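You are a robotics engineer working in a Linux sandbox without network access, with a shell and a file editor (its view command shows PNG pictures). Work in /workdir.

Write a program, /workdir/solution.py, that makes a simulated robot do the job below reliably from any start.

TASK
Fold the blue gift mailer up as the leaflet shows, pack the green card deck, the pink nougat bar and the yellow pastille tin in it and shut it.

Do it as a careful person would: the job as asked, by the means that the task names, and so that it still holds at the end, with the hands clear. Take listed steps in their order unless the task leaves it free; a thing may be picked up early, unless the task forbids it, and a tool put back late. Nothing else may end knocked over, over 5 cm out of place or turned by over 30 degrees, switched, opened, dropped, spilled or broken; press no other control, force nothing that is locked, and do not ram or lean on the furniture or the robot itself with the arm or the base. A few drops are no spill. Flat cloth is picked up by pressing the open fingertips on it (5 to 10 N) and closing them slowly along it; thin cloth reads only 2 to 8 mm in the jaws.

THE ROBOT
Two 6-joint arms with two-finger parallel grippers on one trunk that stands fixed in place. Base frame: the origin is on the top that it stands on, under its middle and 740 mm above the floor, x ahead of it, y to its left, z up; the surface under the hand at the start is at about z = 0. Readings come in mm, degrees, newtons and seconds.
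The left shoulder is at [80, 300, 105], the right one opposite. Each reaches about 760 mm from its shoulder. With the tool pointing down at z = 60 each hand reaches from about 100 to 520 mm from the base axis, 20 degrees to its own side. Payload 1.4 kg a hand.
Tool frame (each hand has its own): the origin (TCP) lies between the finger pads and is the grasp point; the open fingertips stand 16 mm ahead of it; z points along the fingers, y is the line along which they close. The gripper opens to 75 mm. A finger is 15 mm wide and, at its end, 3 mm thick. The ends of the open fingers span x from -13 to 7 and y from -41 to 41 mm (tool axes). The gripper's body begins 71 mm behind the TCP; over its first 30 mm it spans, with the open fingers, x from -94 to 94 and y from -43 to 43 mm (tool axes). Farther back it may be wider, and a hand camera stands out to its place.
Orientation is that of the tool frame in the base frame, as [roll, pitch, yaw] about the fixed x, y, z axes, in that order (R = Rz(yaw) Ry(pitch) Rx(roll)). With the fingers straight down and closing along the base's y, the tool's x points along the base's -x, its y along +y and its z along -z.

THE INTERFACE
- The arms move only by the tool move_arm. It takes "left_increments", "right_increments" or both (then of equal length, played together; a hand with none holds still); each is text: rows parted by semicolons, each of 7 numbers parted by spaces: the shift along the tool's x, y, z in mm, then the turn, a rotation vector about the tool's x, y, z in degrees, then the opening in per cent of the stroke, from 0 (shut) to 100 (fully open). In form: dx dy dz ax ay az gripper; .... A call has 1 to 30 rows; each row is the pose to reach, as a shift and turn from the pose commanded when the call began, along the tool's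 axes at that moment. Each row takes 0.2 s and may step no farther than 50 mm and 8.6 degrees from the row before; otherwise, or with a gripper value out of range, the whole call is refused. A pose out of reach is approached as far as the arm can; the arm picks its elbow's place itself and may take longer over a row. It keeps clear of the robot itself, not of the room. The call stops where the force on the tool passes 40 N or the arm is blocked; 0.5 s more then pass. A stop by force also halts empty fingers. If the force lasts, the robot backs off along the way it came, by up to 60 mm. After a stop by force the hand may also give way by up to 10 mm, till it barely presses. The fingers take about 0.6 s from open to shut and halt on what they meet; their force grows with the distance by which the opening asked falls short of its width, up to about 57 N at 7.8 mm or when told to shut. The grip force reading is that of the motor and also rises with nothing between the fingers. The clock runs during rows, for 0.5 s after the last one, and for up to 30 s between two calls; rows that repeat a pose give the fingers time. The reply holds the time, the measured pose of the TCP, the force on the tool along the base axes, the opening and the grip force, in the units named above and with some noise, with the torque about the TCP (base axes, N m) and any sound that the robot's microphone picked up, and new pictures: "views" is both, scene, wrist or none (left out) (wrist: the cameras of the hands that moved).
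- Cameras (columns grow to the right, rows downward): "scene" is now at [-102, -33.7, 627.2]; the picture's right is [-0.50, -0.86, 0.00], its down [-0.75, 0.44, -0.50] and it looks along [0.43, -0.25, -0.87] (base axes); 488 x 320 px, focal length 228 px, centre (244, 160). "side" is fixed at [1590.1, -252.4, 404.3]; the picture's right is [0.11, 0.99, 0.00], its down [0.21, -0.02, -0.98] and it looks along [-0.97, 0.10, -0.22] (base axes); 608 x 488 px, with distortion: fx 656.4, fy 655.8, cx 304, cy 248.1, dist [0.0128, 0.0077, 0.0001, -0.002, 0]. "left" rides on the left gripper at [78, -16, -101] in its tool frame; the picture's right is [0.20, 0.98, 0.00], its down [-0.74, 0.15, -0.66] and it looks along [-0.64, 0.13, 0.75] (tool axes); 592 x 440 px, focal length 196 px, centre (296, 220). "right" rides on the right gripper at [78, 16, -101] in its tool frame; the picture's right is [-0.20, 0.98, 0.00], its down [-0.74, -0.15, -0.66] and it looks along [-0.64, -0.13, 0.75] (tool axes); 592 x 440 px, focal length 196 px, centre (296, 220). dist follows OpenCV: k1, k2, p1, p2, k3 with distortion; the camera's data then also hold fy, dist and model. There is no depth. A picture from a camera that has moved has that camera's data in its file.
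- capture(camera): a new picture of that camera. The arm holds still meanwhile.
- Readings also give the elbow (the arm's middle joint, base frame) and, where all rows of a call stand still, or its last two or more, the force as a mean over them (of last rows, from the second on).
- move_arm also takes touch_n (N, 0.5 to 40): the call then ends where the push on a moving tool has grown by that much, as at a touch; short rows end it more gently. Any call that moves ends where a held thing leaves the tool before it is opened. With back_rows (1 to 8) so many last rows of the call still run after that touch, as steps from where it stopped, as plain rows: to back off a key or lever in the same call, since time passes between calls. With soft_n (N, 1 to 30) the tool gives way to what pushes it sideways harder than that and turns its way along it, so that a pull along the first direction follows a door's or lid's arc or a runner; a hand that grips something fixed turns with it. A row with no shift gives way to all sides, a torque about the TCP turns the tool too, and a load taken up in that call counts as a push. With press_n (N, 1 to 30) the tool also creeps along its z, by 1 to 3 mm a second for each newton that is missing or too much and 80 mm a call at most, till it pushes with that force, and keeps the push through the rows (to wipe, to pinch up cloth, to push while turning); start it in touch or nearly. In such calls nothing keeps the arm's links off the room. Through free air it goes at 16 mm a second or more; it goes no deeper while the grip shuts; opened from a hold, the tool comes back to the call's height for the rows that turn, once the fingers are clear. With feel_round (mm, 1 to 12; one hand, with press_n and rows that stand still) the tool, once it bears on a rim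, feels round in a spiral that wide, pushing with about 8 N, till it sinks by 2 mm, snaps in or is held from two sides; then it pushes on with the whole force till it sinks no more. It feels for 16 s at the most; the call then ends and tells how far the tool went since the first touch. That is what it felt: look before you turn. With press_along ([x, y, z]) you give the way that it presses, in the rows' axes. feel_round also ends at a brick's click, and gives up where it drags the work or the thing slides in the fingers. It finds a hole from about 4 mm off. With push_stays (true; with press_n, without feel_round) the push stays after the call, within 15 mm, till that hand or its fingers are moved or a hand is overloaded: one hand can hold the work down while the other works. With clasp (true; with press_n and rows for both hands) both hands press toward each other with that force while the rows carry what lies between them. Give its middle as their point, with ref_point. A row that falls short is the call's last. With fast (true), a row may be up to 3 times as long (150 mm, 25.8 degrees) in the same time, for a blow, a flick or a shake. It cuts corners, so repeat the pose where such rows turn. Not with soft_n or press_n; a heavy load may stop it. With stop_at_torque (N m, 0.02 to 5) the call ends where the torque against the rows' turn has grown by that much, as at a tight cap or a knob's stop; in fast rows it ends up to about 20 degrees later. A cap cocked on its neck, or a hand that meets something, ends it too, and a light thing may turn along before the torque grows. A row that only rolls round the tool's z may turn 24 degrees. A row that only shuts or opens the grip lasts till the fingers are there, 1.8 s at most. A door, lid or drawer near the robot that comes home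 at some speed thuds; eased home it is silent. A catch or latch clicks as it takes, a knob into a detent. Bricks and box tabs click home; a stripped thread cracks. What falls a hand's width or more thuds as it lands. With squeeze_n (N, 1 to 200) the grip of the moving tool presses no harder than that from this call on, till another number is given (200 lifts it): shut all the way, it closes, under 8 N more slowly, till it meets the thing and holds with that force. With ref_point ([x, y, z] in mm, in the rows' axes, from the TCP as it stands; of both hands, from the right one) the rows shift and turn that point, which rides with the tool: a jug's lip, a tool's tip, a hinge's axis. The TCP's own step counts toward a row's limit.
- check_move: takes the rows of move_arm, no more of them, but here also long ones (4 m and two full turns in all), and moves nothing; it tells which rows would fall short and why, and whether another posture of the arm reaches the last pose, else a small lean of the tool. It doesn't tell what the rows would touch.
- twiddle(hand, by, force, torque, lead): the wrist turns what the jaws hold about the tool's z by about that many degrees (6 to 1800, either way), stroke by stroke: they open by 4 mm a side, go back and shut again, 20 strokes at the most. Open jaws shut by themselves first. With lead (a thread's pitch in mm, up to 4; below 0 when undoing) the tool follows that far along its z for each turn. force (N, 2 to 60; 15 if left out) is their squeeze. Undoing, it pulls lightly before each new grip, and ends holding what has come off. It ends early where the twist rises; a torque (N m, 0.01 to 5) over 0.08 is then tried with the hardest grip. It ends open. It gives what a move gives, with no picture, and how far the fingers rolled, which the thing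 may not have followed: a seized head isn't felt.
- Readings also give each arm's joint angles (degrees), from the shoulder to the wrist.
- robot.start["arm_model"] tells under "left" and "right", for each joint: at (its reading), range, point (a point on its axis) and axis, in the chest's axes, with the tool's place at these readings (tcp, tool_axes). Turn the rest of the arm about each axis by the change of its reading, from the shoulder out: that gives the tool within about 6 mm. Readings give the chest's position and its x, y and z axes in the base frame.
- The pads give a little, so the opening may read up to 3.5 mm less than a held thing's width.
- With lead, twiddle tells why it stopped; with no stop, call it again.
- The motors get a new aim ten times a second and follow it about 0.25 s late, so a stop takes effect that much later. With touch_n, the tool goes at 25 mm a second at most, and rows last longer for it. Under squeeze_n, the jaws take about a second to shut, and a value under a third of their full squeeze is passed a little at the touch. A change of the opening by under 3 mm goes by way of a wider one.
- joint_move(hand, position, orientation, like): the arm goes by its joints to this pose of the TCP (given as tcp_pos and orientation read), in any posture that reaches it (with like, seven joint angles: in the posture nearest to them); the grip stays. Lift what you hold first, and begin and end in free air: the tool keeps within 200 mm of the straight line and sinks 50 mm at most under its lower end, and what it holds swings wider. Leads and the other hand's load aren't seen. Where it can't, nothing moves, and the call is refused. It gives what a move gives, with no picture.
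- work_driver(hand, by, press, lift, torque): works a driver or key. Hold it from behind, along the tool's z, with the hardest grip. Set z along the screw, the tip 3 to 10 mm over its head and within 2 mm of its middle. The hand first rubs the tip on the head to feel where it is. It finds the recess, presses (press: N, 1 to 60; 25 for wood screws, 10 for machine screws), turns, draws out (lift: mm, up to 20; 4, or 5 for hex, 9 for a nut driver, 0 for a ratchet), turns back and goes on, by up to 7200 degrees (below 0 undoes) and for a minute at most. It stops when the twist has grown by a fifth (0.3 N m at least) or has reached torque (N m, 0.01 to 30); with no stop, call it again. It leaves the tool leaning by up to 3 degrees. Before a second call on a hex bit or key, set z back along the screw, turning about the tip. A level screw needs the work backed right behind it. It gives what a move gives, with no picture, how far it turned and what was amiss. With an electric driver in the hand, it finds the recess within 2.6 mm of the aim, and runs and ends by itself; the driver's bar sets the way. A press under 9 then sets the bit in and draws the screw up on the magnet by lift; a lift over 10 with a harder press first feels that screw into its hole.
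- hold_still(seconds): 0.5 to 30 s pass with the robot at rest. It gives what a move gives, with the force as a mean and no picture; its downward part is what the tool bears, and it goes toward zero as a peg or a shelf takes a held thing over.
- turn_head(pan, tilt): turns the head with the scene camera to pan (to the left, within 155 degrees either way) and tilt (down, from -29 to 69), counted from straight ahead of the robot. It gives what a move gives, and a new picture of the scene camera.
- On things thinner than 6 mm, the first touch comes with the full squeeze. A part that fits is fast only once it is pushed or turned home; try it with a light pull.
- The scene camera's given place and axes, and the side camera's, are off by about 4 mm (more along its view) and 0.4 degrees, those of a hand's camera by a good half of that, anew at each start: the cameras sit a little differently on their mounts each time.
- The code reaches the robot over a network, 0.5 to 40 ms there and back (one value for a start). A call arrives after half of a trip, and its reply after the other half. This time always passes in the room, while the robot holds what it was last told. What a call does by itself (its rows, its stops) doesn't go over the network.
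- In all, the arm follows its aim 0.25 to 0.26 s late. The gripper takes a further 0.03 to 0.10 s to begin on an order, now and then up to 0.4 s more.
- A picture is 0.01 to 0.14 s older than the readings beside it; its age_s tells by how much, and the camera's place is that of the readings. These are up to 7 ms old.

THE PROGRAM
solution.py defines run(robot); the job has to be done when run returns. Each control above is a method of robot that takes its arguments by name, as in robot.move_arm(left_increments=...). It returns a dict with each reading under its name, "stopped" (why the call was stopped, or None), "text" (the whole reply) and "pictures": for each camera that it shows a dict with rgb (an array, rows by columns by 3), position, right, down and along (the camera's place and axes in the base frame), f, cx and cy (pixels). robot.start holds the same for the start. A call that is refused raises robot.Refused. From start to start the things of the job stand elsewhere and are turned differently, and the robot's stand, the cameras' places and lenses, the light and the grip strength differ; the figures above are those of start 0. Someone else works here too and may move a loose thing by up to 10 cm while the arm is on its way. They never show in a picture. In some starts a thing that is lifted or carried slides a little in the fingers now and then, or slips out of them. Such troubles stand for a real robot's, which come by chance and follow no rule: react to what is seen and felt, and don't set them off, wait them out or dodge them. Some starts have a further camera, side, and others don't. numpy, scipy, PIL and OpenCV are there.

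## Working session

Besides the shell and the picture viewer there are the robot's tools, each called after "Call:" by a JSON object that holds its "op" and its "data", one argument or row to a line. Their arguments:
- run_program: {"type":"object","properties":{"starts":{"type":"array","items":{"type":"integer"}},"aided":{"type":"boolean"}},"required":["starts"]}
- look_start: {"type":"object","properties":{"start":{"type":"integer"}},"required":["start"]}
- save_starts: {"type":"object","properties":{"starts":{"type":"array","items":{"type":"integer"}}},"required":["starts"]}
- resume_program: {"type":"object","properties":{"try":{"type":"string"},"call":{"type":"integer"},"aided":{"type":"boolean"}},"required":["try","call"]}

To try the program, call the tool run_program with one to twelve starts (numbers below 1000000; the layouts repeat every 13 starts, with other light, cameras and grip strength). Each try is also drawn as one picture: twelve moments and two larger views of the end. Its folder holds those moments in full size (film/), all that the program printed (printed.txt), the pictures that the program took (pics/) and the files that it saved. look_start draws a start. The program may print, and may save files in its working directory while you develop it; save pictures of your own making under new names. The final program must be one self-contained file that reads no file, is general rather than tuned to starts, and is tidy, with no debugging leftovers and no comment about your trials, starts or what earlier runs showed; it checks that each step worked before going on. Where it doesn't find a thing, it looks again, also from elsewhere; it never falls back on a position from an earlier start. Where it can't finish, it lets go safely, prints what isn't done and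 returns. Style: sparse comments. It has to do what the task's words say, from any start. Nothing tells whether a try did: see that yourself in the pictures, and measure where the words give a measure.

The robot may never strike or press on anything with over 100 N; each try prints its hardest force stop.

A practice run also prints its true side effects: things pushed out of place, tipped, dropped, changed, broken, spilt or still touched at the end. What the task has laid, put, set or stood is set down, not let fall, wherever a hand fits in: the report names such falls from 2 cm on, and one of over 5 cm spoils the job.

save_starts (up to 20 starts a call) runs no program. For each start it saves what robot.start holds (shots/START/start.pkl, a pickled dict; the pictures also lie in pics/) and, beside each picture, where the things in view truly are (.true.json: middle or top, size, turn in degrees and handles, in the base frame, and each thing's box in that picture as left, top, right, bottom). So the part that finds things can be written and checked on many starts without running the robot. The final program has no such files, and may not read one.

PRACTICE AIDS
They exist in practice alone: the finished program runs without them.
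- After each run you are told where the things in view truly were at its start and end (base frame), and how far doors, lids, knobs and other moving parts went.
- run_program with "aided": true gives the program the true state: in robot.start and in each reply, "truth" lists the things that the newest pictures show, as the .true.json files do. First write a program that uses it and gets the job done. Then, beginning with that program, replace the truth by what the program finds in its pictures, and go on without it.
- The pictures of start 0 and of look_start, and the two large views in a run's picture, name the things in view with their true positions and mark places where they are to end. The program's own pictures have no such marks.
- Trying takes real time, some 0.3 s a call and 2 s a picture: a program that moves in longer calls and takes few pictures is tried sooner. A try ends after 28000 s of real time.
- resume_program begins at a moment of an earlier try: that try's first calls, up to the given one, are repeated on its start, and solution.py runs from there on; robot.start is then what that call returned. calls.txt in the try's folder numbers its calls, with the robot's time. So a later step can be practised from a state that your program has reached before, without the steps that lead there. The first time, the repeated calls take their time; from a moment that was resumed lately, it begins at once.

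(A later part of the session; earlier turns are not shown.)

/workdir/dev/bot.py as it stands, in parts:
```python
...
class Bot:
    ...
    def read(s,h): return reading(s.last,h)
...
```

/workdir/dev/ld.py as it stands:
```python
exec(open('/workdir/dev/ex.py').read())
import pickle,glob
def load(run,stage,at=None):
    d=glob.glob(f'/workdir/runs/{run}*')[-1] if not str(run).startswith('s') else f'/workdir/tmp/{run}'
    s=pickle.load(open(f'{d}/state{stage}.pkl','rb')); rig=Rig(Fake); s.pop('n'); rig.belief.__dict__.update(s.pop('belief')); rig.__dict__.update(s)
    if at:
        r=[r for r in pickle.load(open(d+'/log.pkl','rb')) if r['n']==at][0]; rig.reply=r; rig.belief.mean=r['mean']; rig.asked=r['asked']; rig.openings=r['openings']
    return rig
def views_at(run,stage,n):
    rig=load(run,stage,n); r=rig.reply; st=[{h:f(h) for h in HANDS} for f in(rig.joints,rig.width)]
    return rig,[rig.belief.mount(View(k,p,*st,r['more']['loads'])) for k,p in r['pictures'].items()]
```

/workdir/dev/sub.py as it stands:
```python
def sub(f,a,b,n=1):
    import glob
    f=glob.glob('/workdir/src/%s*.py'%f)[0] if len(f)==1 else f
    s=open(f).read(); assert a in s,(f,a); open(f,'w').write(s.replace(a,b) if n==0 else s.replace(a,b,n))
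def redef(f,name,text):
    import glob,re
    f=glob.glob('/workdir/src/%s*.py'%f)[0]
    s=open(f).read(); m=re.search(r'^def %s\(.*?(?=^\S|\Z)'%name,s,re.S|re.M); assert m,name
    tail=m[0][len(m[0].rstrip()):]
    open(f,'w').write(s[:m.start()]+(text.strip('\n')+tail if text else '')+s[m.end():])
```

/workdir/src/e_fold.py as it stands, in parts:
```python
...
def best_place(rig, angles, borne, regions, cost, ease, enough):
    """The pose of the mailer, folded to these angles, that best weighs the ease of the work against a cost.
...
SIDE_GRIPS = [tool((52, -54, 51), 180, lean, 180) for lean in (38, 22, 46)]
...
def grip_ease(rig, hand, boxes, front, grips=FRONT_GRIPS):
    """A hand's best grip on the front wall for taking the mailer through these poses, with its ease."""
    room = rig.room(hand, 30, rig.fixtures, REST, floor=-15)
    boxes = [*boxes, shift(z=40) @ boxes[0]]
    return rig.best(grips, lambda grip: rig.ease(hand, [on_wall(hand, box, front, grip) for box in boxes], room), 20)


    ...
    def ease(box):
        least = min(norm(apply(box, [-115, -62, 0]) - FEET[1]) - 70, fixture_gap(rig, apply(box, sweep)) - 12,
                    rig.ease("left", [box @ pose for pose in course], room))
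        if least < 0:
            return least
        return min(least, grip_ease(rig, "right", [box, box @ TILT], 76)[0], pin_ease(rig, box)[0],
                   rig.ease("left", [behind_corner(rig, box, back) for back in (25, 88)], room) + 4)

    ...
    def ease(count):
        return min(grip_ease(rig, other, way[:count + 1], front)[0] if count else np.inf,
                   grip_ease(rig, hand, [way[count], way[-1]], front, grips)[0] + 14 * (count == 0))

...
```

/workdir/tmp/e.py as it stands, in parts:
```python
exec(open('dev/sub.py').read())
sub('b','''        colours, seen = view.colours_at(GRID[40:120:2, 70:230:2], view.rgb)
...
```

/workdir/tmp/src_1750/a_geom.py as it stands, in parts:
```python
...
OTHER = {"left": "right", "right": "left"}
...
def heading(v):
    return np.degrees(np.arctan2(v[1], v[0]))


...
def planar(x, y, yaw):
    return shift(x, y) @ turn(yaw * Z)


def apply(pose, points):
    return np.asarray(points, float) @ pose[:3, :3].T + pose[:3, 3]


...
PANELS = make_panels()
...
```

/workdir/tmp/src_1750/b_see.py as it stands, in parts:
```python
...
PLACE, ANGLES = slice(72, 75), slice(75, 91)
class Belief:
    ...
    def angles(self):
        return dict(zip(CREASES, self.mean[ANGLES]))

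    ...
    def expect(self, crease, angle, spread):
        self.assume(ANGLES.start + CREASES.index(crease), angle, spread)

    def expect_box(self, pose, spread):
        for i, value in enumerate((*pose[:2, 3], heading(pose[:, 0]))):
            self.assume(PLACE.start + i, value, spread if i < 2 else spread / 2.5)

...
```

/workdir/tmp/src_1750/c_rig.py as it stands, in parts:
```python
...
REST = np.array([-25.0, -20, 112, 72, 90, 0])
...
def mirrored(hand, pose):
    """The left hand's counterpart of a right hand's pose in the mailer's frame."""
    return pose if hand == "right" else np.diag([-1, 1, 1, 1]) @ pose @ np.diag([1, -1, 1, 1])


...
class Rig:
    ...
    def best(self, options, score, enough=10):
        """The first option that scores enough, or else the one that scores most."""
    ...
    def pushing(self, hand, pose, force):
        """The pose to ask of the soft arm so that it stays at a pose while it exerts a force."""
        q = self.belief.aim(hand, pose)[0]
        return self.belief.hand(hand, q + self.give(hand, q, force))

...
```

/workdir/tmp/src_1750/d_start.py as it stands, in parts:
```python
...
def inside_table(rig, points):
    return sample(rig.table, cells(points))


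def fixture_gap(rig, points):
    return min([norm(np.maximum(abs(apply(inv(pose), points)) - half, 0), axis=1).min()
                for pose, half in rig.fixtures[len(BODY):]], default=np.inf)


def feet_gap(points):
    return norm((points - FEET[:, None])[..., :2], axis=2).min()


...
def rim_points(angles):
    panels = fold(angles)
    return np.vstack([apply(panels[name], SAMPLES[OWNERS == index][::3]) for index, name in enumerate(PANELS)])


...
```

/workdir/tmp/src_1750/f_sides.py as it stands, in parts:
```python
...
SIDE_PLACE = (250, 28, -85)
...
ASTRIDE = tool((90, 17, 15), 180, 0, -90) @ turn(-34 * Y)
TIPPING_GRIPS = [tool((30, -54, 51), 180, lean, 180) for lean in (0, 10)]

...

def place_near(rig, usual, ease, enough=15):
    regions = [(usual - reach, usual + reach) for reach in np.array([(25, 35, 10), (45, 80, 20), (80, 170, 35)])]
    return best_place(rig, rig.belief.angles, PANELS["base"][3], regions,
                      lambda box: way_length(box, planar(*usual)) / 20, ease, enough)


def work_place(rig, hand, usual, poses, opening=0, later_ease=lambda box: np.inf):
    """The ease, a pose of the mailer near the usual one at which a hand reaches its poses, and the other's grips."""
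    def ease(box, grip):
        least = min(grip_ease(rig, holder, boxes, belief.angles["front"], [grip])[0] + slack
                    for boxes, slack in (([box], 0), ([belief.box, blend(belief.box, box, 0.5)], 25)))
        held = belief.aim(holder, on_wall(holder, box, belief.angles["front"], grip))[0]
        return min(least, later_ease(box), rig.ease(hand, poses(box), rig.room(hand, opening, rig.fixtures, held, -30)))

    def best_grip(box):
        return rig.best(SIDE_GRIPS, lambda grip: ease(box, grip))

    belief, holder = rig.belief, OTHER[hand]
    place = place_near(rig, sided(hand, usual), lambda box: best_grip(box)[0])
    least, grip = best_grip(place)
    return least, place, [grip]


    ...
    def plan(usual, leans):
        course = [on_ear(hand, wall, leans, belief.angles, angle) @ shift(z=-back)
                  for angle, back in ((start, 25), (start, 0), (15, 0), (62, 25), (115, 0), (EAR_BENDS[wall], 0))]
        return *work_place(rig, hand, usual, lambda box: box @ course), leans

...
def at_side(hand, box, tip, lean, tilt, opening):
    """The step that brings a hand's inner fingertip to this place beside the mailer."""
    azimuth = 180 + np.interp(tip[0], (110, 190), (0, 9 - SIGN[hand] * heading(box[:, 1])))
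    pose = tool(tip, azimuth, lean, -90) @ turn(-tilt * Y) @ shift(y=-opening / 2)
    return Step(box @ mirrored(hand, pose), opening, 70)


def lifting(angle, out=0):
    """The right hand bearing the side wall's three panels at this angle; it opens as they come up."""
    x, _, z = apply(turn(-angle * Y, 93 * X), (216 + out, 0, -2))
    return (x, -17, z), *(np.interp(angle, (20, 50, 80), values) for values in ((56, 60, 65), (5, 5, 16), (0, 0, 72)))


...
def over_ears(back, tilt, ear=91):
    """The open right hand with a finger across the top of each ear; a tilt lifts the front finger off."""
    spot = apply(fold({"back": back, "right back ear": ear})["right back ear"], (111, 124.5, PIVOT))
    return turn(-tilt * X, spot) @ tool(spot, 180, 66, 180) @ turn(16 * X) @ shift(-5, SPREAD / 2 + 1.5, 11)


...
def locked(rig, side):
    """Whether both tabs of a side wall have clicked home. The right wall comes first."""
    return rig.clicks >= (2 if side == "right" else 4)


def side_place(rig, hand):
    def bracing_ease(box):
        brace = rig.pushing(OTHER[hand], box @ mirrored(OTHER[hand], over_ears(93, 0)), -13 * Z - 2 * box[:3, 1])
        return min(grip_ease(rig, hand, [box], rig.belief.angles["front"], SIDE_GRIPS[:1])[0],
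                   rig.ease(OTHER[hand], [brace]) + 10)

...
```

```bash
cd /workdir && for d in runs/086_start{95,108,102,101,92} tmp/s4; do echo -n "$d "; awk '/^== 6/,/^== 8/' $d/out.txt | grep -a "near \[" | tr -s ' ' | tr '\n' ';'; echo; done; sed -n 264,356p src/f_sides.py
```

```text
runs/086_start95  near [161. 14. 0. -96.] 5s ease 16; near [ 208. 118. 0. -102.] 25s ease -2; near [247. 133. 0. -98.] 36s ease 13;
runs/086_start108  near [167. 11. 0. -97.] 5s ease 13; near [ 206. 125. 0. -106.] 20s ease -16; near [208. -28. 0. -96.] 2s ease 26; near [ 213. -17. 0. -101.] 5s ease 16;
runs/086_start102  near [212. 37. 0. -99.] 3s ease 25; near [240. 133. 0. -99.] 41s ease 11; near [248. -27. 0. -93.] 0s ease 32; near [250. -28. 0. -95.] 0s ease 17;
runs/086_start101  near [ 212. 49. 0. -106.] 3s ease 25; near [256. 124. 0. -93.] 25s ease 15; near [248. -26. 0. -95.] 0s ease 33; near [251. -28. 0. -96.] 0s ease 17;
runs/086_start92  near [ 203. 50. 0. -101.] 3s ease 25; near [253. 101. 0. -89.] 17s ease 17; near [243. 29. 0. -86.] 32s ease 11; near [287. 86. 0. -98.] 33s ease 17;
tmp/s4  near [205. 39. 0. -98.] 2s ease 27; near [ 246. 114. 0. -105.] 31s ease 0; near [195. -55. 0. -95.] 3s ease 26; near [ 206. -11. 0. -103.] 16s ease 10;
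    rig.go(hand, at_side(hand, rig.belief.box, *rolling(60)), squeeze_n=20)


def roll_side(rig, hand, braced):
    """Folds a standing side wall over the ears."""
    for angles in np.arange(75, 181, 15).reshape(4, 2):
        if braced:
            with contextlib.suppress(Trouble):
                bear_evenly(rig, OTHER[hand])
        rig.go(hand, *[at_side(hand, rig.belief.box, *rolling(angle)) for angle in angles])
    expect_side(rig.belief, hand, (90, 70, 105), 3)


def pinch(rig, hand, *steps):
    """Squeezes a rolled wall during these steps and eases off again. Returns how thin the wall became."""
    with contextlib.suppress(Trouble):
        rig.go(hand, Step(opening=0, wait=1), *steps, squeeze_n=20)
    width = rig.width(hand)
    with contextlib.suppress(Trouble):
        rig.go(hand, Step(opening=width + 4.5, wait=0.4))
    return width


def bear_on_top(rig, hand):
    """Pinches a rolled wall thin and lowers the palm onto it. Returns the hand's pose there."""
    box = rig.belief.box
    any(pinch(rig, hand) < 10.5 for _ in range(12))
    pose = box @ shift((inv(box) @ rig.pose(hand))[0, 3] - 90 * SIGN[hand]) @ mirrored(hand, ASTRIDE)
    with contextlib.suppress(Trouble):
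        rig.go(hand, Step(shift(z=7) @ pose, speed=40))
        idle = min(2, rig.force(hand)[2])
        for depth in range(-2, 11, 3):
            rig.go(hand, Step(rig.pushing(hand, shift(z=-depth) @ pose, -6 * Z), speed=40))
            if rig.force(hand)[2] > idle + 6:
                break
    return pose


def seat_tabs(rig, hand, pose, forces):
    """Presses a rolled wall down with the palm while pinches lead its tabs into their slots."""
    push = 6
    for force in forces:
        seated, pose[2, 3] = locked(rig, hand), rig.pose(hand)[2, 3]
        push = min(force + 4, push + force - rig.force(hand)[2])
        pinch(rig, hand, Step(rig.pushing(hand, pose, -push * Z), speed=15))
        if seated and force > 15:
            break


def lock_side(rig, hand):
    """Clicks a rolled wall's tabs home. A leaning front or back wall props its top up with an ear."""
    belief, other, pose = rig.belief, OTHER[hand], None
    if not holds_front(rig, other):
        pose = bear_on_top(rig, hand)
        seat_tabs(rig, hand, pose, PUSHES)
        with contextlib.suppress(Trouble):
            rig.go(hand, Step(rig.pushing(hand, pose, -6 * Z), 0, 40, wait=1))
        lift_brace(rig, other)
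        expect_leaning(belief)
    if not locked(rig, hand):
        rig.go(other, take_front(rig, other, [], SIDE_GRIPS)(belief.box, 91))
        belief.expect("front", 91, 1)
        seat_tabs(rig, hand, bear_on_top(rig, hand) if pose is None else pose, (*PUSHES, *[29, 24] * 4))


def expect_leaning(belief):
    belief.expect("front", LEANING + 1, 2)
    belief.expect("back", LEANING, 2)


def leave_side(rig, hand):
    """Lets go of a rolled wall. One that is not locked is unrolled first, or it would cling to the jaws."""
    belief, other = rig.belief, OTHER[hand]
    with contextlib.suppress(Trouble):
        rig.go(hand, Step(shift(z=3) @ rig.pose(hand), max(14, rig.openings[hand]), 40))
    if not locked(rig, hand):
        rig.go(hand, *[at_side(hand, belief.box, *rolling(angle)) for angle in range(165, 59, -15)], beside(rig, hand))
    if holds_front(rig, other):
        rig.go(other, holding(rig, other)(belief.box, LEANING))
        let_go(rig, other)
    expect_leaning(belief)
    if not locked(rig, hand):
        raise Trouble(f"the tabs of the {hand} wall did not click")
    rig.go(hand, Step(opening=30, wait=0.6), Step(rig.pose(hand) @ shift(z=-85)))
    expect_side(belief, hand, (90, 90, 90), 0.3)
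    check(rig, "scene", *HANDS, moved=3)


def side_spans(side):
    states = [(outer, top, top // 6) for outer in range(0, 91, 5) for top in (0, 15, 30, 45)]
    sprung = [(outer, 41, 71) for outer in range(45, 91, 5)]
    creases = [f"{side} {crease}" for crease in SIDE_CREASES]
    return [span("back", 50, 92), [dict(zip(creases, state)) for state in (*states, *sprung, (90, 90, 90))]]
```

```bash
cd /workdir && cat > dev/side4.py <<'E'
import sys,time
exec(open('/workdir/dev/ld.py').read())
np.set_printoptions(precision=0,suppress=True,linewidth=200)
rig=load(sys.argv[1],6); belief=rig.belief; hand='right'
course = lifting(18, 45), lifting(18), lifting(50), *map(rolling, (25, 110, 180))
shape=rim_points(belief.angles); res=[]
room=rig.room(hand,40,rig.fixtures,REST,-30)
for x in range(150,400,15):
  for y in range(-60,300,15):
    for yaw in range(-140,-60,5):
        box=planar(x,y,yaw); p=apply(box,shape); g=fixture_gap(rig,p)
        if g<10 or feet_gap(p)<55 or inside_table(rig,apply(box,PANELS['base'][3])).min()<15: continue
        ps=[at_side(hand, box, *c).goal for c in course]
        if rig.ease(hand,ps[::-1],room)<-9: continue
        e=[rig.ease(hand,[q],room) for q in ps+[box@ASTRIDE]]
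        brace = rig.pushing('left', box @ mirrored('left', over_ears(93, 0)), -13 * Z - 2 * box[:3, 1])
        res.append([x,y,yaw,1.5*g-14,*e,grip_ease(rig,hand,[box],76,SIDE_GRIPS[:1])[0],rig.ease('left',[brace])+10,grip_ease(rig,'left',[box],76,SIDE_GRIPS)[0]])
res=np.array(res); print(len(res),belief.mean[PLACE],'back %.0f'%belief.angles['back']); print(res[np.argsort(-res[:,3:].min(1))[:8]])
E
(python dev/side4.py 086_start102 > tmp/o2 &); time python dev/side4.py 086_start95; cat tmp/o2
```

```text
248 [250. 195. -98.] back 51
[[ 210.  135. -100.    4.   15.   28.   39.   14.   52.   34.   31.   32.  -14.    5.]
 [ 195.  135. -100.   17.    4.   22.   34.   -0.   46.   28.   24.   23.  -23.  -13.]
 [ 225.  165.  -90.    6.    9.   11.   37.   37.   71.   54.   44.   60.  -25.  -15.]
 [ 195.  120.  -95.    9.   -4.   30.   40.   12.   40.   14.    9.   38.    6.  -26.]
 [ 210.  150. -100.    9.   21.   28.   40.   15.   51.   45.   42.   32.  -31.  -16.]
 [ 195.  135.  -95.   13.   11.   29.   40.   11.   49.   22.   17.   34.  -16.  -35.]
 [ 240.  180.  -95.   10.   21.   14.   38.   43.   55.   54.   44.   60.  -35.    3.]
 [ 195.  150.  -95.   17.   26.   29.   41.   11.   59.   32.   28.   33.  -36.  -32.]]
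real	0m11.858s
user	0m11.773s
sys	0m0.028s
```

```bash
cd /workdir && python - <<'E'
exec(open('dev/sub.py').read())
sub('f','''def place_near(rig, usual, ease, enough=15):
    regions = [(usual - reach, usual + reach) for reach in np.array([(25, 35, 10), (45, 80, 20), (80, 170, 35)])]
    return best_place(rig, rig.belief.angles, PANELS["base"][3], regions,
''','''def place_near(rig, usual, ease, enough=15, give=0):
    """A pose of the mailer near the usual one. Its lid may give way to the leaflet by so many degrees."""
    regions = [(usual - reach, usual + reach) for reach in np.array([(25, 35, 10), (45, 80, 20), (80, 170, 35)])]
    return best_place(rig, {**rig.belief.angles, "back": rig.belief.angles["back"] + give}, PANELS["base"][3], regions,
''')
sub('f','''later_ease=lambda box: np.inf):
    """The ease, a pose''','''later_ease=lambda box: np.inf, give=0):
    """The ease, a pose''')
sub('f','''lambda box: best_grip(box)[0])''','''lambda box: best_grip(box)[0], give=give)''')
sub('f','''    course = lifting(18, 45), lifting(18), lifting(50), *map(rolling, (25, 110, 180))
    return work_place(rig, hand, SIDE_PLACE, lambda box: [at_side(hand, box, *c).goal for c in course], 40,
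                      lambda box: np.inf if locked(rig, OTHER[hand]) else bracing_ease(box))
''','''    def plan(give):
        return work_place(rig, hand, SIDE_PLACE, lambda box: [at_side(hand, box, *c).goal for c in course], 40,
                          lambda box: np.inf if locked(rig, OTHER[hand]) else bracing_ease(box), give)

    course = lifting(18, 45), lifting(18), lifting(50), *map(rolling, (25, 110, 180))
    return rig.best(map(plan, (0, 8, 16)), lambda found: found[0], 6)[1]
''')
sub('f','''180, lean, 180) for lean in (0, 10)]''','''180, lean, 180) for lean in (0, 10, -12)]''')
E
cat > dev/sp.py <<'E'
import sys,time
exec(open('/workdir/dev/ld.py').read())
np.set_printoptions(precision=0,suppress=True,linewidth=200)
wp=work_place
def work_place(*a):
    t=time.time(); r=wp(*a); p=r[1]; print('  give',a[-1],'ease %.0f'%r[0],np.array([*p[:2,3],heading(p[:,0])]),'%.0fs'%(time.time()-t),flush=True); return r
for run in sys.argv[1:]:
    rig=load(run,6); b=rig.belief; b.expect_box(planar(165,12,-96),3); b.expect('back',56,1); b.expect('right outer',24,1); print(run)
    for k in range(2): side_place(rig,'right')
E
(python dev/sp.py 086_start108 > tmp/o2 &) ; python dev/sp.py 086_start95; sleep 20; cat tmp/o2
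```

```text
086_start95
  give 0 ease 3 [ 219.  119. -104.] 25s
  give 8 ease 10 [242. 131. -99.] 40s
  give 0 ease 3 [ 216.  118. -104.] 29s
  give 8 ease 9 [241. 131. -99.] 46s
086_start108
  give 0 ease 2 [ 224.  114. -106.] 25s
  give 8 ease 7 [ 246.  125. -103.] 38s
  give 0 ease 1 [ 223.  116. -105.] 28s
  give 8 ease 8 [ 246.  126. -102.] 44s
```

```bash
cd /workdir && timeout 500 ./batch "6 8 tries=2 moves=1" 4 1 > tmp/b.log 2>&1; N=3 ./sum 4 1 | cut -c1-200; grep -a "near \[" tmp/s4/out.txt | tr -s ' ' | tr '\n' ';'; grep -ao "leaflet-[a-zA-Z ]*': [0-9]*\|[a-zA-Z]*-leaflet': [0-9]*" tmp/s4/out.txt | tr '\n' ' '; ./mk 0 99 tries=4 moves=1; rm -rf tmp/src_1750; cp -r src tmp/src_1810
```

```text
4: 8 call 382 t614 cpu20 ALL DONE
1: 8 call 348 t550 cpu25 ALL DONE
 near [205. 39. 0. -98.] 2s ease 27; near [ 246. 114. 0. -105.] 34s ease 0; near [ 245. 112. 0. -106.] 36s ease -1; near [ 245. 115. 0. -104.] 34s ease 1; near [ 195. -9. 0. -106.] 3s ease 27; near [ 202. -13. 0. -105.] 6s ease 18;near [202. 24. 0. -88.] 15s ease 13;
```

Call:
{"op": "run_program", "data": {
  "starts": [117,118,119,120,121,122,126,127,128,131,134,140],
  "aided": true
}}

```text
start 117: the program ran to its end; ended at 1246 s after 644 calls; force stops 4, the hardest at 47 N; side effects: none; picture: runs/087_start117/film.png
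truly, at the start (base frame, mm): blue gift mailer middle [360.0, -104.0, 2.0], turned 152.0 degrees; green card deck middle [375.0, -514.0, 8.0], turned 117.0 degrees; blue gift mailer inside top [358.0, -108.0, 3.0], turned 152.0 degrees; pink nougat bar middle [83.0, -114.0, 8.0], turned 102.0 degrees; yellow pastille tin middle [129.0, 108.0, 8.0], turned 101.0 degrees; blue gift mailer left lid wing middle [371.0, -314.0, 2.0], turned to 0.0 degrees (shut 90.0, open 0.0); blue gift mailer left back ear middle [418.0, -237.0, 2.0], turned to 0.0 degrees (shut 90.0, open 0.0); blue gift mailer lid middle [275.0, -262.0, 2.0], turned to -0.0 degrees (shut 90.0, open 0.0); blue gift mailer back wall middle [317.0, -184.0, 2.0], turned to -0.0 degrees (shut 90.0, open 0.0); blue gift mailer left outer wall middle [475.0, -166.0, 2.0], turned to -0.0 degrees (shut 90.0, open 0.0); blue gift mailer left wall top middle [510.0, -185.0, 2.0], turned to 0.0 degrees (shut 90.0, open 0.0); blue gift mailer tuck flap middle [235.0, -337.0, 2.0], turned to -0.0 degrees (shut 90.0, open 0.0); blue gift mailer left inner wall middle [544.0, -204.0, 2.0], turned to 0.0 degrees (shut 90.0, open 0.0); blue gift mailer right lid wing middle [179.0, -210.0, 2.0], turned to 0.0 degrees (shut 90.0, open 0.0); blue gift mailer left front ear middle [503.0, -80.0, 2.0], turned to -0.0 degrees (shut 90.0, open 0.0); blue gift mailer right back ear middle [218.0, -129.0, 2.0], turned to 0.0 degrees (shut 90.0, open 0.0)
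truly, at the end (base frame, mm): blue gift mailer middle [251.0, 29.0, 2.0], turned -83.0 degrees; green card deck middle [375.0, -514.0, 8.0], turned 117.0 degrees; blue gift mailer inside top [255.0, 30.0, 3.0], turned -83.0 degrees; pink nougat bar middle [502.0, -368.0, 8.0], turned -121.0 degrees; yellow pastille tin middle [-44.0, 113.0, 8.0], turned 0.0 degrees; blue gift mailer left inner wall middle [226.0, 237.0, 2.0], turned to 0.1 degrees (shut 90.0, open 0.0); blue gift mailer left wall top middle [231.0, 198.0, 2.0], turned to 0.2 degrees (shut 90.0, open 0.0); blue gift mailer right inner wall middle [277.0, -177.0, 17.0], turned to 0.2 degrees (shut 90.0, open 0.0); blue gift mailer left lid wing middle [330.0, 149.0, 120.0], turned to 0.6 degrees (shut 90.0, open 0.0); blue gift mailer left outer wall middle [236.0, 158.0, 2.0], turned to 0.2 degrees (shut 90.0, open 0.0); blue gift mailer right wall top middle [272.0, -139.0, 12.0], turned to -0.1 degrees (shut 90.0, open 0.0); blue gift mailer left back ear middle [282.0, 128.0, 42.0], turned to 79.8 degrees (shut 90.0, open 0.0); blue gift mailer left front ear middle [198.0, 119.0, 42.0], turned to 77.2 degrees (shut 90.0, open 0.0); blue gift mailer right outer wall middle [267.0, -99.0, 6.0], turned to 7.7 degrees (shut 90.0, open 0.0); blue gift mailer right front ear middle [221.0, -68.0, 42.0], turned to 81.5 degrees (shut 90.0, open 0.0); blue gift mailer right lid wing middle [357.0, -68.0, 120.0], turned to -0.6 degrees (shut 90.0, open 0.0)
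truly, parts that move: blue gift mailer left lid wing turns from 90 (shut) to 0 (open) degrees: 0 at the start, 0 to 1.4 on the way, 0.6 at the end; blue gift mailer left back ear turns from 90 (shut) to 0 (open) degrees: 0 at the start, 0 to 151.6 on the way, 79.8 at the end; blue gift mailer lid turns from 90 (shut) to 0 (open) degrees: -0 at the start, -2.3 to 9.2 on the way, -0.3 at the end; blue gift mailer back wall turns from 90 (shut) to 0 (open) degrees: -0 at the start, -0.1 to 133.1 on the way, 71.9 at the end; blue gift mailer left outer wall turns from 90 (shut) to 0 (open) degrees: -0 at the start, -0.5 to 1.5 on the way, 0.2 at the end; blue gift mailer left wall top turns from 90 (shut) to 0 (open) degrees: 0 at the start, 0 to 0.2 on the way, 0.2 at the end; blue gift mailer tuck flap turns from 90 (shut) to 0 (open) degrees: -0 at the start, -0 to 2.9 on the way, 1.2 at the end; blue gift mailer left inner wall turns from 90 (shut) to 0 (open) degrees: 0 at the start, -0.1 to 0.1 on the way, 0.1 at the end
failed

start 118: the program ran to its end; ended at 1002 s after 463 calls; force stops 0; side effects: none; picture: runs/087_start118/film.png
truly, at the start (base frame, mm): blue gift mailer middle [204.0, 161.0, 2.0], turned -116.0 degrees; green card deck middle [165.0, 418.0, 8.0], turned -43.0 degrees; blue gift mailer inside top [207.0, 160.0, 3.0], turned -116.0 degrees; pink nougat bar middle [259.0, -103.0, 8.0], turned 157.0 degrees; yellow pastille tin middle [199.0, -248.0, 8.0], turned -22.0 degrees; mailer leaflet middle [438.0, -273.0, 133.0], turned -89.0 degrees; blue gift mailer left back ear middle [334.0, 224.0, 2.0], turned to 0.0 degrees (shut 90.0, open 0.0); blue gift mailer left inner wall middle [296.0, 349.0,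 2.0], turned to 0.0 degrees (shut 90.0, open 0.0); blue gift mailer left lid wing middle [412.0, 180.0, 2.0], turned to 0.0 degrees (shut 90.0, open 0.0); blue gift mailer left wall top middle [279.0, 314.0, 2.0], turned to 0.0 degrees (shut 90.0, open 0.0); blue gift mailer left outer wall middle [261.0, 278.0, 2.0], turned to -0.0 degrees (shut 90.0, open 0.0); blue gift mailer back wall middle [285.0, 121.0, 2.0], turned to -0.0 degrees (shut 90.0, open 0.0); blue gift mailer lid middle [365.0, 82.0, 2.0], turned to -0.0 degrees (shut 90.0, open 0.0); blue gift mailer left front ear middle [174.0, 303.0, 2.0], turned to -0.0 degrees (shut 90.0, open 0.0); blue gift mailer tuck flap middle [441.0, 44.0, 2.0], turned to -0.0 degrees (shut 90.0, open 0.0); blue gift mailer right lid wing middle [316.0, -16.0, 2.0], turned to 0.0 degrees (shut 90.0, open 0.0)
truly, at the end (base frame, mm): blue gift mailer middle [224.0, -9.0, 2.0], turned -88.0 degrees; green card deck middle [228.0, -10.0, 11.0], turned 92.0 degrees; pink nougat bar middle [228.0, -10.0, 27.0], turned 92.0 degrees; yellow pastille tin middle [227.0, -11.0, 43.0], turned 92.0 degrees; mailer leaflet middle [438.0, -273.0, 133.0], turned -89.0 degrees; blue gift mailer right wall top middle [227.0, -99.0, 75.0], turned to 88.6 degrees (shut 90.0, open 0.0); blue gift mailer right outer wall middle [228.0, -102.0, 38.0], turned to 89.6 degrees (shut 90.0, open 0.0); blue gift mailer right front ear middle [194.0, -100.0, 39.0], turned to 89.5 degrees (shut 90.0, open 0.0); blue gift mailer right back ear middle [257.0, -97.0, 36.0], turned to 89.5 degrees (shut 90.0, open 0.0); blue gift mailer right inner wall middle [227.0, -95.0, 39.0], turned to 90.8 degrees (shut 90.0, open 0.0); blue gift mailer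 right lid wing middle [229.0, -91.0, 45.0], turned to 89.2 degrees (shut 90.0, open 0.0); blue gift mailer left wall top middle [220.0, 82.0, 75.0], turned to 89.2 degrees (shut 90.0, open 0.0); blue gift mailer left outer wall middle [220.0, 85.0, 38.0], turned to 89.6 degrees (shut 90.0, open 0.0); blue gift mailer left back ear middle [249.0, 83.0, 36.0], turned to 89.5 degrees (shut 90.0, open 0.0); blue gift mailer left inner wall middle [220.0, 78.0, 39.0], turned to 90.3 degrees (shut 90.0, open 0.0); blue gift mailer left front ear middle [187.0, 80.0, 39.0], turned to 89.5 degrees (shut 90.0, open 0.0)
truly, parts that move: blue gift mailer left back ear turns from 90 (shut) to 0 (open) degrees: 0 at the start, -0.1 to 152.4 on the way, 89.5 at the end; blue gift mailer left inner wall turns from 90 (shut) to 0 (open) degrees: 0 at the start, 0 to 110.4 on the way, 90.3 at the end; blue gift mailer left lid wing turns from 90 (shut) to 0 (open) degrees: 0 at the start, -1.3 to 114.5 on the way, 89.2 at the end; blue gift mailer left wall top turns from 90 (shut) to 0 (open) degrees: 0 at the start, -0.1 to 97.2 on the way, 89.2 at the end; blue gift mailer left outer wall turns from 90 (shut) to 0 (open) degrees: -0 at the start, -0.5 to 90.3 on the way, 89.6 at the end; blue gift mailer back wall turns from 90 (shut) to 0 (open) degrees: -0 at the start, -0 to 134.2 on the way, 91 at the end; blue gift mailer lid turns from 90 (shut) to 0 (open) degrees: -0 at the start, -0.7 to 91.5 on the way, 91.5 at the end; blue gift mailer left front ear turns from 90 (shut) to 0 (open) degrees: -0 at the start, -0.1 to 156.7 on the way, 89.5 at the end

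start 119: the program ran to its end; ended at 1019 s after 462 calls; force stops 0; side effects: none; picture: runs/087_start119/film.png
truly, at the start (base frame, mm): blue gift mailer middle [138.0, 109.0, 2.0], turned -103.0 degrees; green card deck middle [327.0, 320.0, 8.0], turned 88.0 degrees; blue gift mailer inside top [142.0, 108.0, 3.0], turned -103.0 degrees; pink nougat bar middle [215.0, -153.0, 8.0], turned -93.0 degrees; yellow pastille tin middle [241.0, -318.0, 8.0], turned -44.0 degrees; mailer leaflet middle [434.0, -320.0, 133.0], turned -90.0 degrees; blue gift mailer left lid wing middle [337.0, 175.0, 2.0], turned to 0.0 degrees (shut 90.0, open 0.0); blue gift mailer left back ear middle [251.0, 200.0, 2.0], turned to 0.0 degrees (shut 90.0, open 0.0); blue gift mailer left inner wall middle [186.0, 313.0, 2.0], turned to 0.0 degrees (shut 90.0, open 0.0); blue gift mailer left wall top middle [177.0, 275.0, 2.0], turned to 0.0 degrees (shut 90.0, open 0.0); blue gift mailer left outer wall middle [168.0, 236.0, 2.0], turned to -0.0 degrees (shut 90.0, open 0.0); blue gift mailer lid middle [313.0, 68.0, 2.0], turned to -0.0 degrees (shut 90.0, open 0.0); blue gift mailer tuck flap middle [396.0, 49.0, 2.0], turned to -0.0 degrees (shut 90.0, open 0.0); blue gift mailer right lid wing middle [287.0, -38.0, 2.0], turned to 0.0 degrees (shut 90.0, open 0.0); blue gift mailer back wall middle [226.0, 89.0, 2.0], turned to -0.0 degrees (shut 90.0, open 0.0); blue gift mailer right back ear middle [199.0, -22.0, 2.0], turned to 0.0 degrees (shut 90.0, open 0.0)
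truly, at the end (base frame, mm): blue gift mailer middle [226.0, -5.0, 2.0], turned -89.0 degrees; green card deck middle [228.0, -5.0, 11.0], turned -89.0 degrees; blue gift mailer inside top [230.0, -5.0, 3.0], turned -89.0 degrees; pink nougat bar middle [226.0, -5.0, 27.0], turned -89.0 degrees; yellow pastille tin middle [228.0, -6.0, 43.0], turned 90.0 degrees; mailer leaflet middle [434.0, -320.0, 133.0], turned -90.0 degrees; blue gift mailer right wall top middle [227.0, -95.0, 75.0], turned to 90.4 degrees (shut 90.0, open 0.0); blue gift mailer right outer wall middle [227.0, -99.0, 38.0], turned to 89.6 degrees (shut 90.0, open 0.0); blue gift mailer right back ear middle [256.0, -95.0, 36.0], turned to 89.5 degrees (shut 90.0, open 0.0); blue gift mailer right front ear middle [194.0, -96.0, 39.0], turned to 89.5 degrees (shut 90.0, open 0.0); blue gift mailer right inner wall middle [227.0, -92.0, 39.0], turned to 89.1 degrees (shut 90.0, open 0.0); blue gift mailer right lid wing middle [229.0, -88.0, 46.0], turned to 89.2 degrees (shut 90.0, open 0.0); blue gift mailer left wall top middle [224.0, 85.0, 75.0], turned to 89.1 degrees (shut 90.0, open 0.0); blue gift mailer left outer wall middle [224.0, 88.0, 38.0], turned to 89.6 degrees (shut 90.0, open 0.0); oak napkin tray middle [210.0, 685.0, 18.0], turned -90.0 degrees; blue gift mailer left back ear middle [253.0, 85.0, 36.0], turned to 89.5 degrees (shut 90.0, open 0.0)
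truly, parts that move: blue gift mailer left lid wing turns from 90 (shut) to 0 (open) degrees: 0 at the start, -0.3 to 111.7 on the way, 89.2 at the end; blue gift mailer left back ear turns from 90 (shut) to 0 (open) degrees: 0 at the start, 0 to 152.2 on the way, 89.5 at the end; blue gift mailer left inner wall turns from 90 (shut) to 0 (open) degrees: 0 at the start, 0 to 110 on the way, 90.3 at the end; blue gift mailer left wall top turns from 90 (shut) to 0 (open) degrees: 0 at the start, -0.1 to 96.1 on the way, 89.1 at the end; blue gift mailer left outer wall turns from 90 (shut) to 0 (open) degrees: -0 at the start, -0.2 to 90.5 on the way, 89.6 at the end; blue gift mailer lid turns from 90 (shut) to 0 (open) degrees: -0 at the start, -0.6 to 90.8 on the way, 90.8 at the end; blue gift mailer tuck flap turns from 90 (shut) to 0 (open) degrees: -0 at the start, -0 to 103.5 on the way, 88.6 at the end; blue gift mailer right lid wing turns from 90 (shut) to 0 (open) degrees: 0 at the start, 0 to 102.3 on the way, 89.2 at the end

start 120: the program ran to its end; ended at 1032 s after 482 calls; force stops 0; side effects: none; picture: runs/087_start120/film.png
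truly, at the start (base frame, mm): blue gift mailer middle [184.0, 52.0, 2.0], turned -112.0 degrees; green card deck middle [422.0, 190.0, 8.0], turned 55.0 degrees; blue gift mailer inside top [188.0, 50.0, 3.0], turned -112.0 degrees; pink nougat bar middle [229.0, -412.0, 8.0], turned 85.0 degrees; yellow pastille tin middle [254.0, -214.0, 8.0], turned 125.0 degrees; mailer leaflet middle [428.0, -342.0, 133.0], turned -94.0 degrees; blue gift mailer left inner wall middle [262.0, 246.0, 2.0], turned to 0.0 degrees (shut 90.0, open 0.0); blue gift mailer left wall top middle [248.0, 209.0, 2.0], turned to 0.0 degrees (shut 90.0, open 0.0); blue gift mailer right lid wing middle [309.0, -116.0, 2.0], turned to 0.0 degrees (shut 90.0, open 0.0); blue gift mailer left back ear middle [309.0, 124.0, 2.0], turned to 0.0 degrees (shut 90.0, open 0.0); blue gift mailer left outer wall middle [233.0, 172.0, 2.0], turned to -0.0 degrees (shut 90.0, open 0.0); blue gift mailer left lid wing middle [391.0, 86.0, 2.0], turned to 0.0 degrees (shut 90.0, open 0.0); blue gift mailer right back ear middle [224.0, -87.0, 2.0], turned to 0.0 degrees (shut 90.0, open 0.0); blue gift mailer right inner wall middle [106.0, -142.0, 2.0], turned to 0.0 degrees (shut 90.0, open 0.0); blue gift mailer right wall top middle [121.0, -106.0, 2.0], turned to 0.0 degrees (shut 90.0, open 0.0); blue gift mailer left front ear middle [144.0, 191.0, 2.0], turned to -0.0 degrees (shut 90.0, open 0.0)
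truly, at the end (base frame, mm): blue gift mailer middle [244.0, 8.0, 2.0], turned -97.0 degrees; green card deck middle [246.0, 9.0, 11.0], turned 83.0 degrees; blue gift mailer inside top [248.0, 7.0, 3.0], turned -97.0 degrees; pink nougat bar middle [246.0, 8.0, 27.0], turned 83.0 degrees; yellow pastille tin middle [246.0, 8.0, 43.0], turned 83.0 degrees; mailer leaflet middle [428.0, -342.0, 133.0], turned -94.0 degrees; blue gift mailer left wall top middle [255.0, 97.0, 75.0], turned to 87.8 degrees (shut 90.0, open 0.0); oak napkin tray middle [210.0, 635.0, 18.0], turned -90.0 degrees; blue gift mailer left front ear middle [221.0, 101.0, 39.0], turned to 89.6 degrees (shut 90.0, open 0.0); blue gift mailer left outer wall middle [255.0, 100.0, 38.0], turned to 89.6 degrees (shut 90.0, open 0.0); blue gift mailer left inner wall middle [254.0, 93.0, 39.0], turned to 91.6 degrees (shut 90.0, open 0.0); blue gift mailer left lid wing middle [255.0, 89.0, 47.0], turned to 89.2 degrees (shut 90.0, open 0.0); blue gift mailer left back ear middle [284.0, 94.0, 36.0], turned to 89.5 degrees (shut 90.0, open 0.0); blue gift mailer right wall top middle [234.0, -82.0, 75.0], turned to 87.1 degrees (shut 90.0, open 0.0); blue gift mailer right outer wall middle [234.0, -85.0, 38.0], turned to 89.6 degrees (shut 90.0, open 0.0); blue gift mailer right back ear middle [263.0, -85.0, 36.0], turned to 89.5 degrees (shut 90.0, open 0.0)
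truly, parts that move: blue gift mailer left inner wall turns from 90 (shut) to 0 (open) degrees: 0 at the start, 0 to 110.1 on the way, 91.6 at the end; blue gift mailer left wall top turns from 90 (shut) to 0 (open) degrees: 0 at the start, -0.1 to 97.2 on the way, 87.8 at the end; blue gift mailer right lid wing turns from 90 (shut) to 0 (open) degrees: 0 at the start, 0 to 109.1 on the way, 89.2 at the end; blue gift mailer left back ear turns from 90 (shut) to 0 (open) degrees: 0 at the start, 0 to 154.3 on the way, 89.5 at the end; blue gift mailer left outer wall turns from 90 (shut) to 0 (open) degrees: -0 at the start, -0 to 90.3 on the way, 89.6 at the end; blue gift mailer left lid wing turns from 90 (shut) to 0 (open) degrees: 0 at the start, -1.1 to 109.4 on the way, 89.2 at the end; blue gift mailer right back ear turns from 90 (shut) to 0 (open) degrees: 0 at the start, 0 to 162.3 on the way, 89.5 at the end; blue gift mailer right inner wall turns from 90 (shut) to 0 (open) degrees: 0 at the start, 0 to 105 on the way, 92.3 at the end

start 121: the program ran to its end; ended at 1199 s after 510 calls; force stops 0; side effects: none; picture: runs/087_start121/film.png
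truly, at the start (base frame, mm): blue gift mailer middle [137.0, 129.0, 2.0], turned -70.0 degrees; green card deck middle [243.0, 428.0, 8.0], turned -38.0 degrees; blue gift mailer inside top [141.0, 131.0, 3.0], turned -70.0 degrees; pink nougat bar middle [67.0, -133.0, 8.0], turned -150.0 degrees; yellow pastille tin middle [231.0, -175.0, 8.0], turned -99.0 degrees; blue gift mailer tuck flap middle [386.0, 219.0, 2.0], turned to -0.0 degrees (shut 90.0, open 0.0); blue gift mailer left lid wing middle [268.0, 293.0, 2.0], turned to 0.0 degrees (shut 90.0, open 0.0); blue gift mailer lid middle [306.0, 190.0, 2.0], turned to -0.0 degrees (shut 90.0, open 0.0); mailer leaflet middle [390.0, -204.0, 133.0], turned -89.0 degrees; blue gift mailer right lid wing middle [342.0, 88.0, 2.0], turned to 0.0 degrees (shut 90.0, open 0.0); blue gift mailer left back ear middle [182.0, 267.0, 2.0], turned to 0.0 degrees (shut 90.0, open 0.0); blue gift mailer back wall middle [222.0, 160.0, 2.0], turned to -0.0 degrees (shut 90.0, open 0.0); blue gift mailer right back ear middle [259.0, 52.0, 2.0], turned to 0.0 degrees (shut 90.0, open 0.0); blue gift mailer left outer wall middle [93.0, 252.0, 2.0], turned to -0.0 degrees (shut 90.0, open 0.0); blue gift mailer right inner wall middle [208.0, -67.0, 2.0], turned to 0.0 degrees (shut 90.0, open 0.0); blue gift mailer left inner wall middle [66.0, 326.0, 2.0], turned to 0.0 degrees (shut 90.0, open 0.0)
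truly, at the end (base frame, mm): blue gift mailer middle [204.0, -19.0, 2.0], turned -84.0 degrees; green card deck middle [205.0, -21.0, 11.0], turned 96.0 degrees; pink nougat bar middle [208.0, -36.0, 27.0], turned -84.0 degrees; yellow pastille tin middle [211.0, -19.0, 43.0], turned -85.0 degrees; mailer leaflet middle [381.0, -265.0, 133.0], turned -87.0 degrees; blue gift mailer right wall top middle [214.0, -109.0, 75.0], turned to 88.7 degrees (shut 90.0, open 0.0); blue gift mailer right outer wall middle [214.0, -112.0, 38.0], turned to 89.6 degrees (shut 90.0, open 0.0); blue gift mailer right front ear middle [183.0, -112.0, 37.0], turned to 89.6 degrees (shut 90.0, open 0.0); blue gift mailer right back ear middle [243.0, -105.0, 36.0], turned to 89.5 degrees (shut 90.0, open 0.0); blue gift mailer right inner wall middle [213.0, -105.0, 39.0], turned to 90.8 degrees (shut 90.0, open 0.0); blue gift mailer left wall top middle [194.0, 71.0, 75.0], turned to 83.0 degrees (shut 90.0, open 0.0); blue gift mailer left back ear middle [223.0, 74.0, 36.0], turned to 89.5 degrees (shut 90.0, open 0.0); blue gift mailer left outer wall middle [194.0, 74.0, 38.0], turned to 89.7 degrees (shut 90.0, open 0.0); blue gift mailer left inner wall middle [195.0, 67.0, 39.0], turned to 96.4 degrees (shut 90.0, open 0.0); blue gift mailer left lid wing middle [197.0, 63.0, 45.0], turned to 89.2 degrees (shut 90.0, open 0.0); blue gift mailer left front ear middle [163.0, 67.0, 37.0], turned to 89.5 degrees (shut 90.0, open 0.0)
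truly, parts that move: blue gift mailer tuck flap turns from 90 (shut) to 0 (open) degrees: -0 at the start, -0 to 102.3 on the way, 88.1 at the end; blue gift mailer left lid wing turns from 90 (shut) to 0 (open) degrees: 0 at the start, -2.9 to 103.3 on the way, 89.2 at the end; blue gift mailer lid turns from 90 (shut) to 0 (open) degrees: -0 at the start, -1.5 to 91.5 on the way, 91.5 at the end; blue gift mailer right lid wing turns from 90 (shut) to 0 (open) degrees: 0 at the start, 0 to 111 on the way, 89.2 at the end; blue gift mailer left back ear turns from 90 (shut) to 0 (open) degrees: 0 at the start, -0.4 to 155.7 on the way, 89.5 at the end; blue gift mailer back wall turns from 90 (shut) to 0 (open) degrees: -0 at the start, -0 to 134.5 on the way, 91 at the end; blue gift mailer right back ear turns from 90 (shut) to 0 (open) degrees: 0 at the start, -0.4 to 158.9 on the way, 89.5 at the end; blue gift mailer left outer wall turns from 90 (shut) to 0 (open) degrees: -0 at the start, -0.1 to 90.3 on the way, 89.7 at the end

start 122: the program ran to its end; ended at 1260 s after 511 calls; force stops 0; side effects: none; picture: runs/087_start122/film.png
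truly, at the start (base frame, mm): blue gift mailer middle [385.0, -266.0, 2.0], turned 123.0 degrees; green card deck middle [439.0, -570.0, 8.0], turned -36.0 degrees; blue gift mailer inside top [382.0, -268.0, 3.0], turned 123.0 degrees; pink nougat bar middle [117.0, -105.0, 8.0], turned -119.0 degrees; yellow pastille tin middle [157.0, 43.0, 8.0], turned 11.0 degrees; blue gift mailer back wall middle [309.0, -316.0, 2.0], turned to -0.0 degrees (shut 90.0, open 0.0); blue gift mailer left outer wall middle [456.0, -375.0, 2.0], turned to -0.0 degrees (shut 90.0, open 0.0); blue gift mailer front wall middle [461.0, -217.0, 2.0], turned to -0.0 degrees (shut 90.0, open 0.0); blue gift mailer left back ear middle [373.0, -410.0, 2.0], turned to 0.0 degrees (shut 90.0, open 0.0); blue gift mailer left front ear middle [522.0, -313.0, 2.0], turned to -0.0 degrees (shut 90.0, open 0.0); blue gift mailer left wall top middle [478.0, -408.0, 2.0], turned to 0.0 degrees (shut 90.0, open 0.0); blue gift mailer right outer wall middle [314.0, -157.0, 2.0], turned to -0.0 degrees (shut 90.0, open 0.0); blue gift mailer right back ear middle [248.0, -219.0, 2.0], turned to 0.0 degrees (shut 90.0, open 0.0); blue gift mailer left inner wall middle [499.0, -441.0, 2.0], turned to 0.0 degrees (shut 90.0, open 0.0); blue gift mailer lid middle [235.0, -364.0, 2.0], turned to -0.0 degrees (shut 90.0, open 0.0); blue gift mailer right front ear middle [397.0, -122.0, 2.0], turned to -0.0 degrees (shut 90.0, open 0.0)
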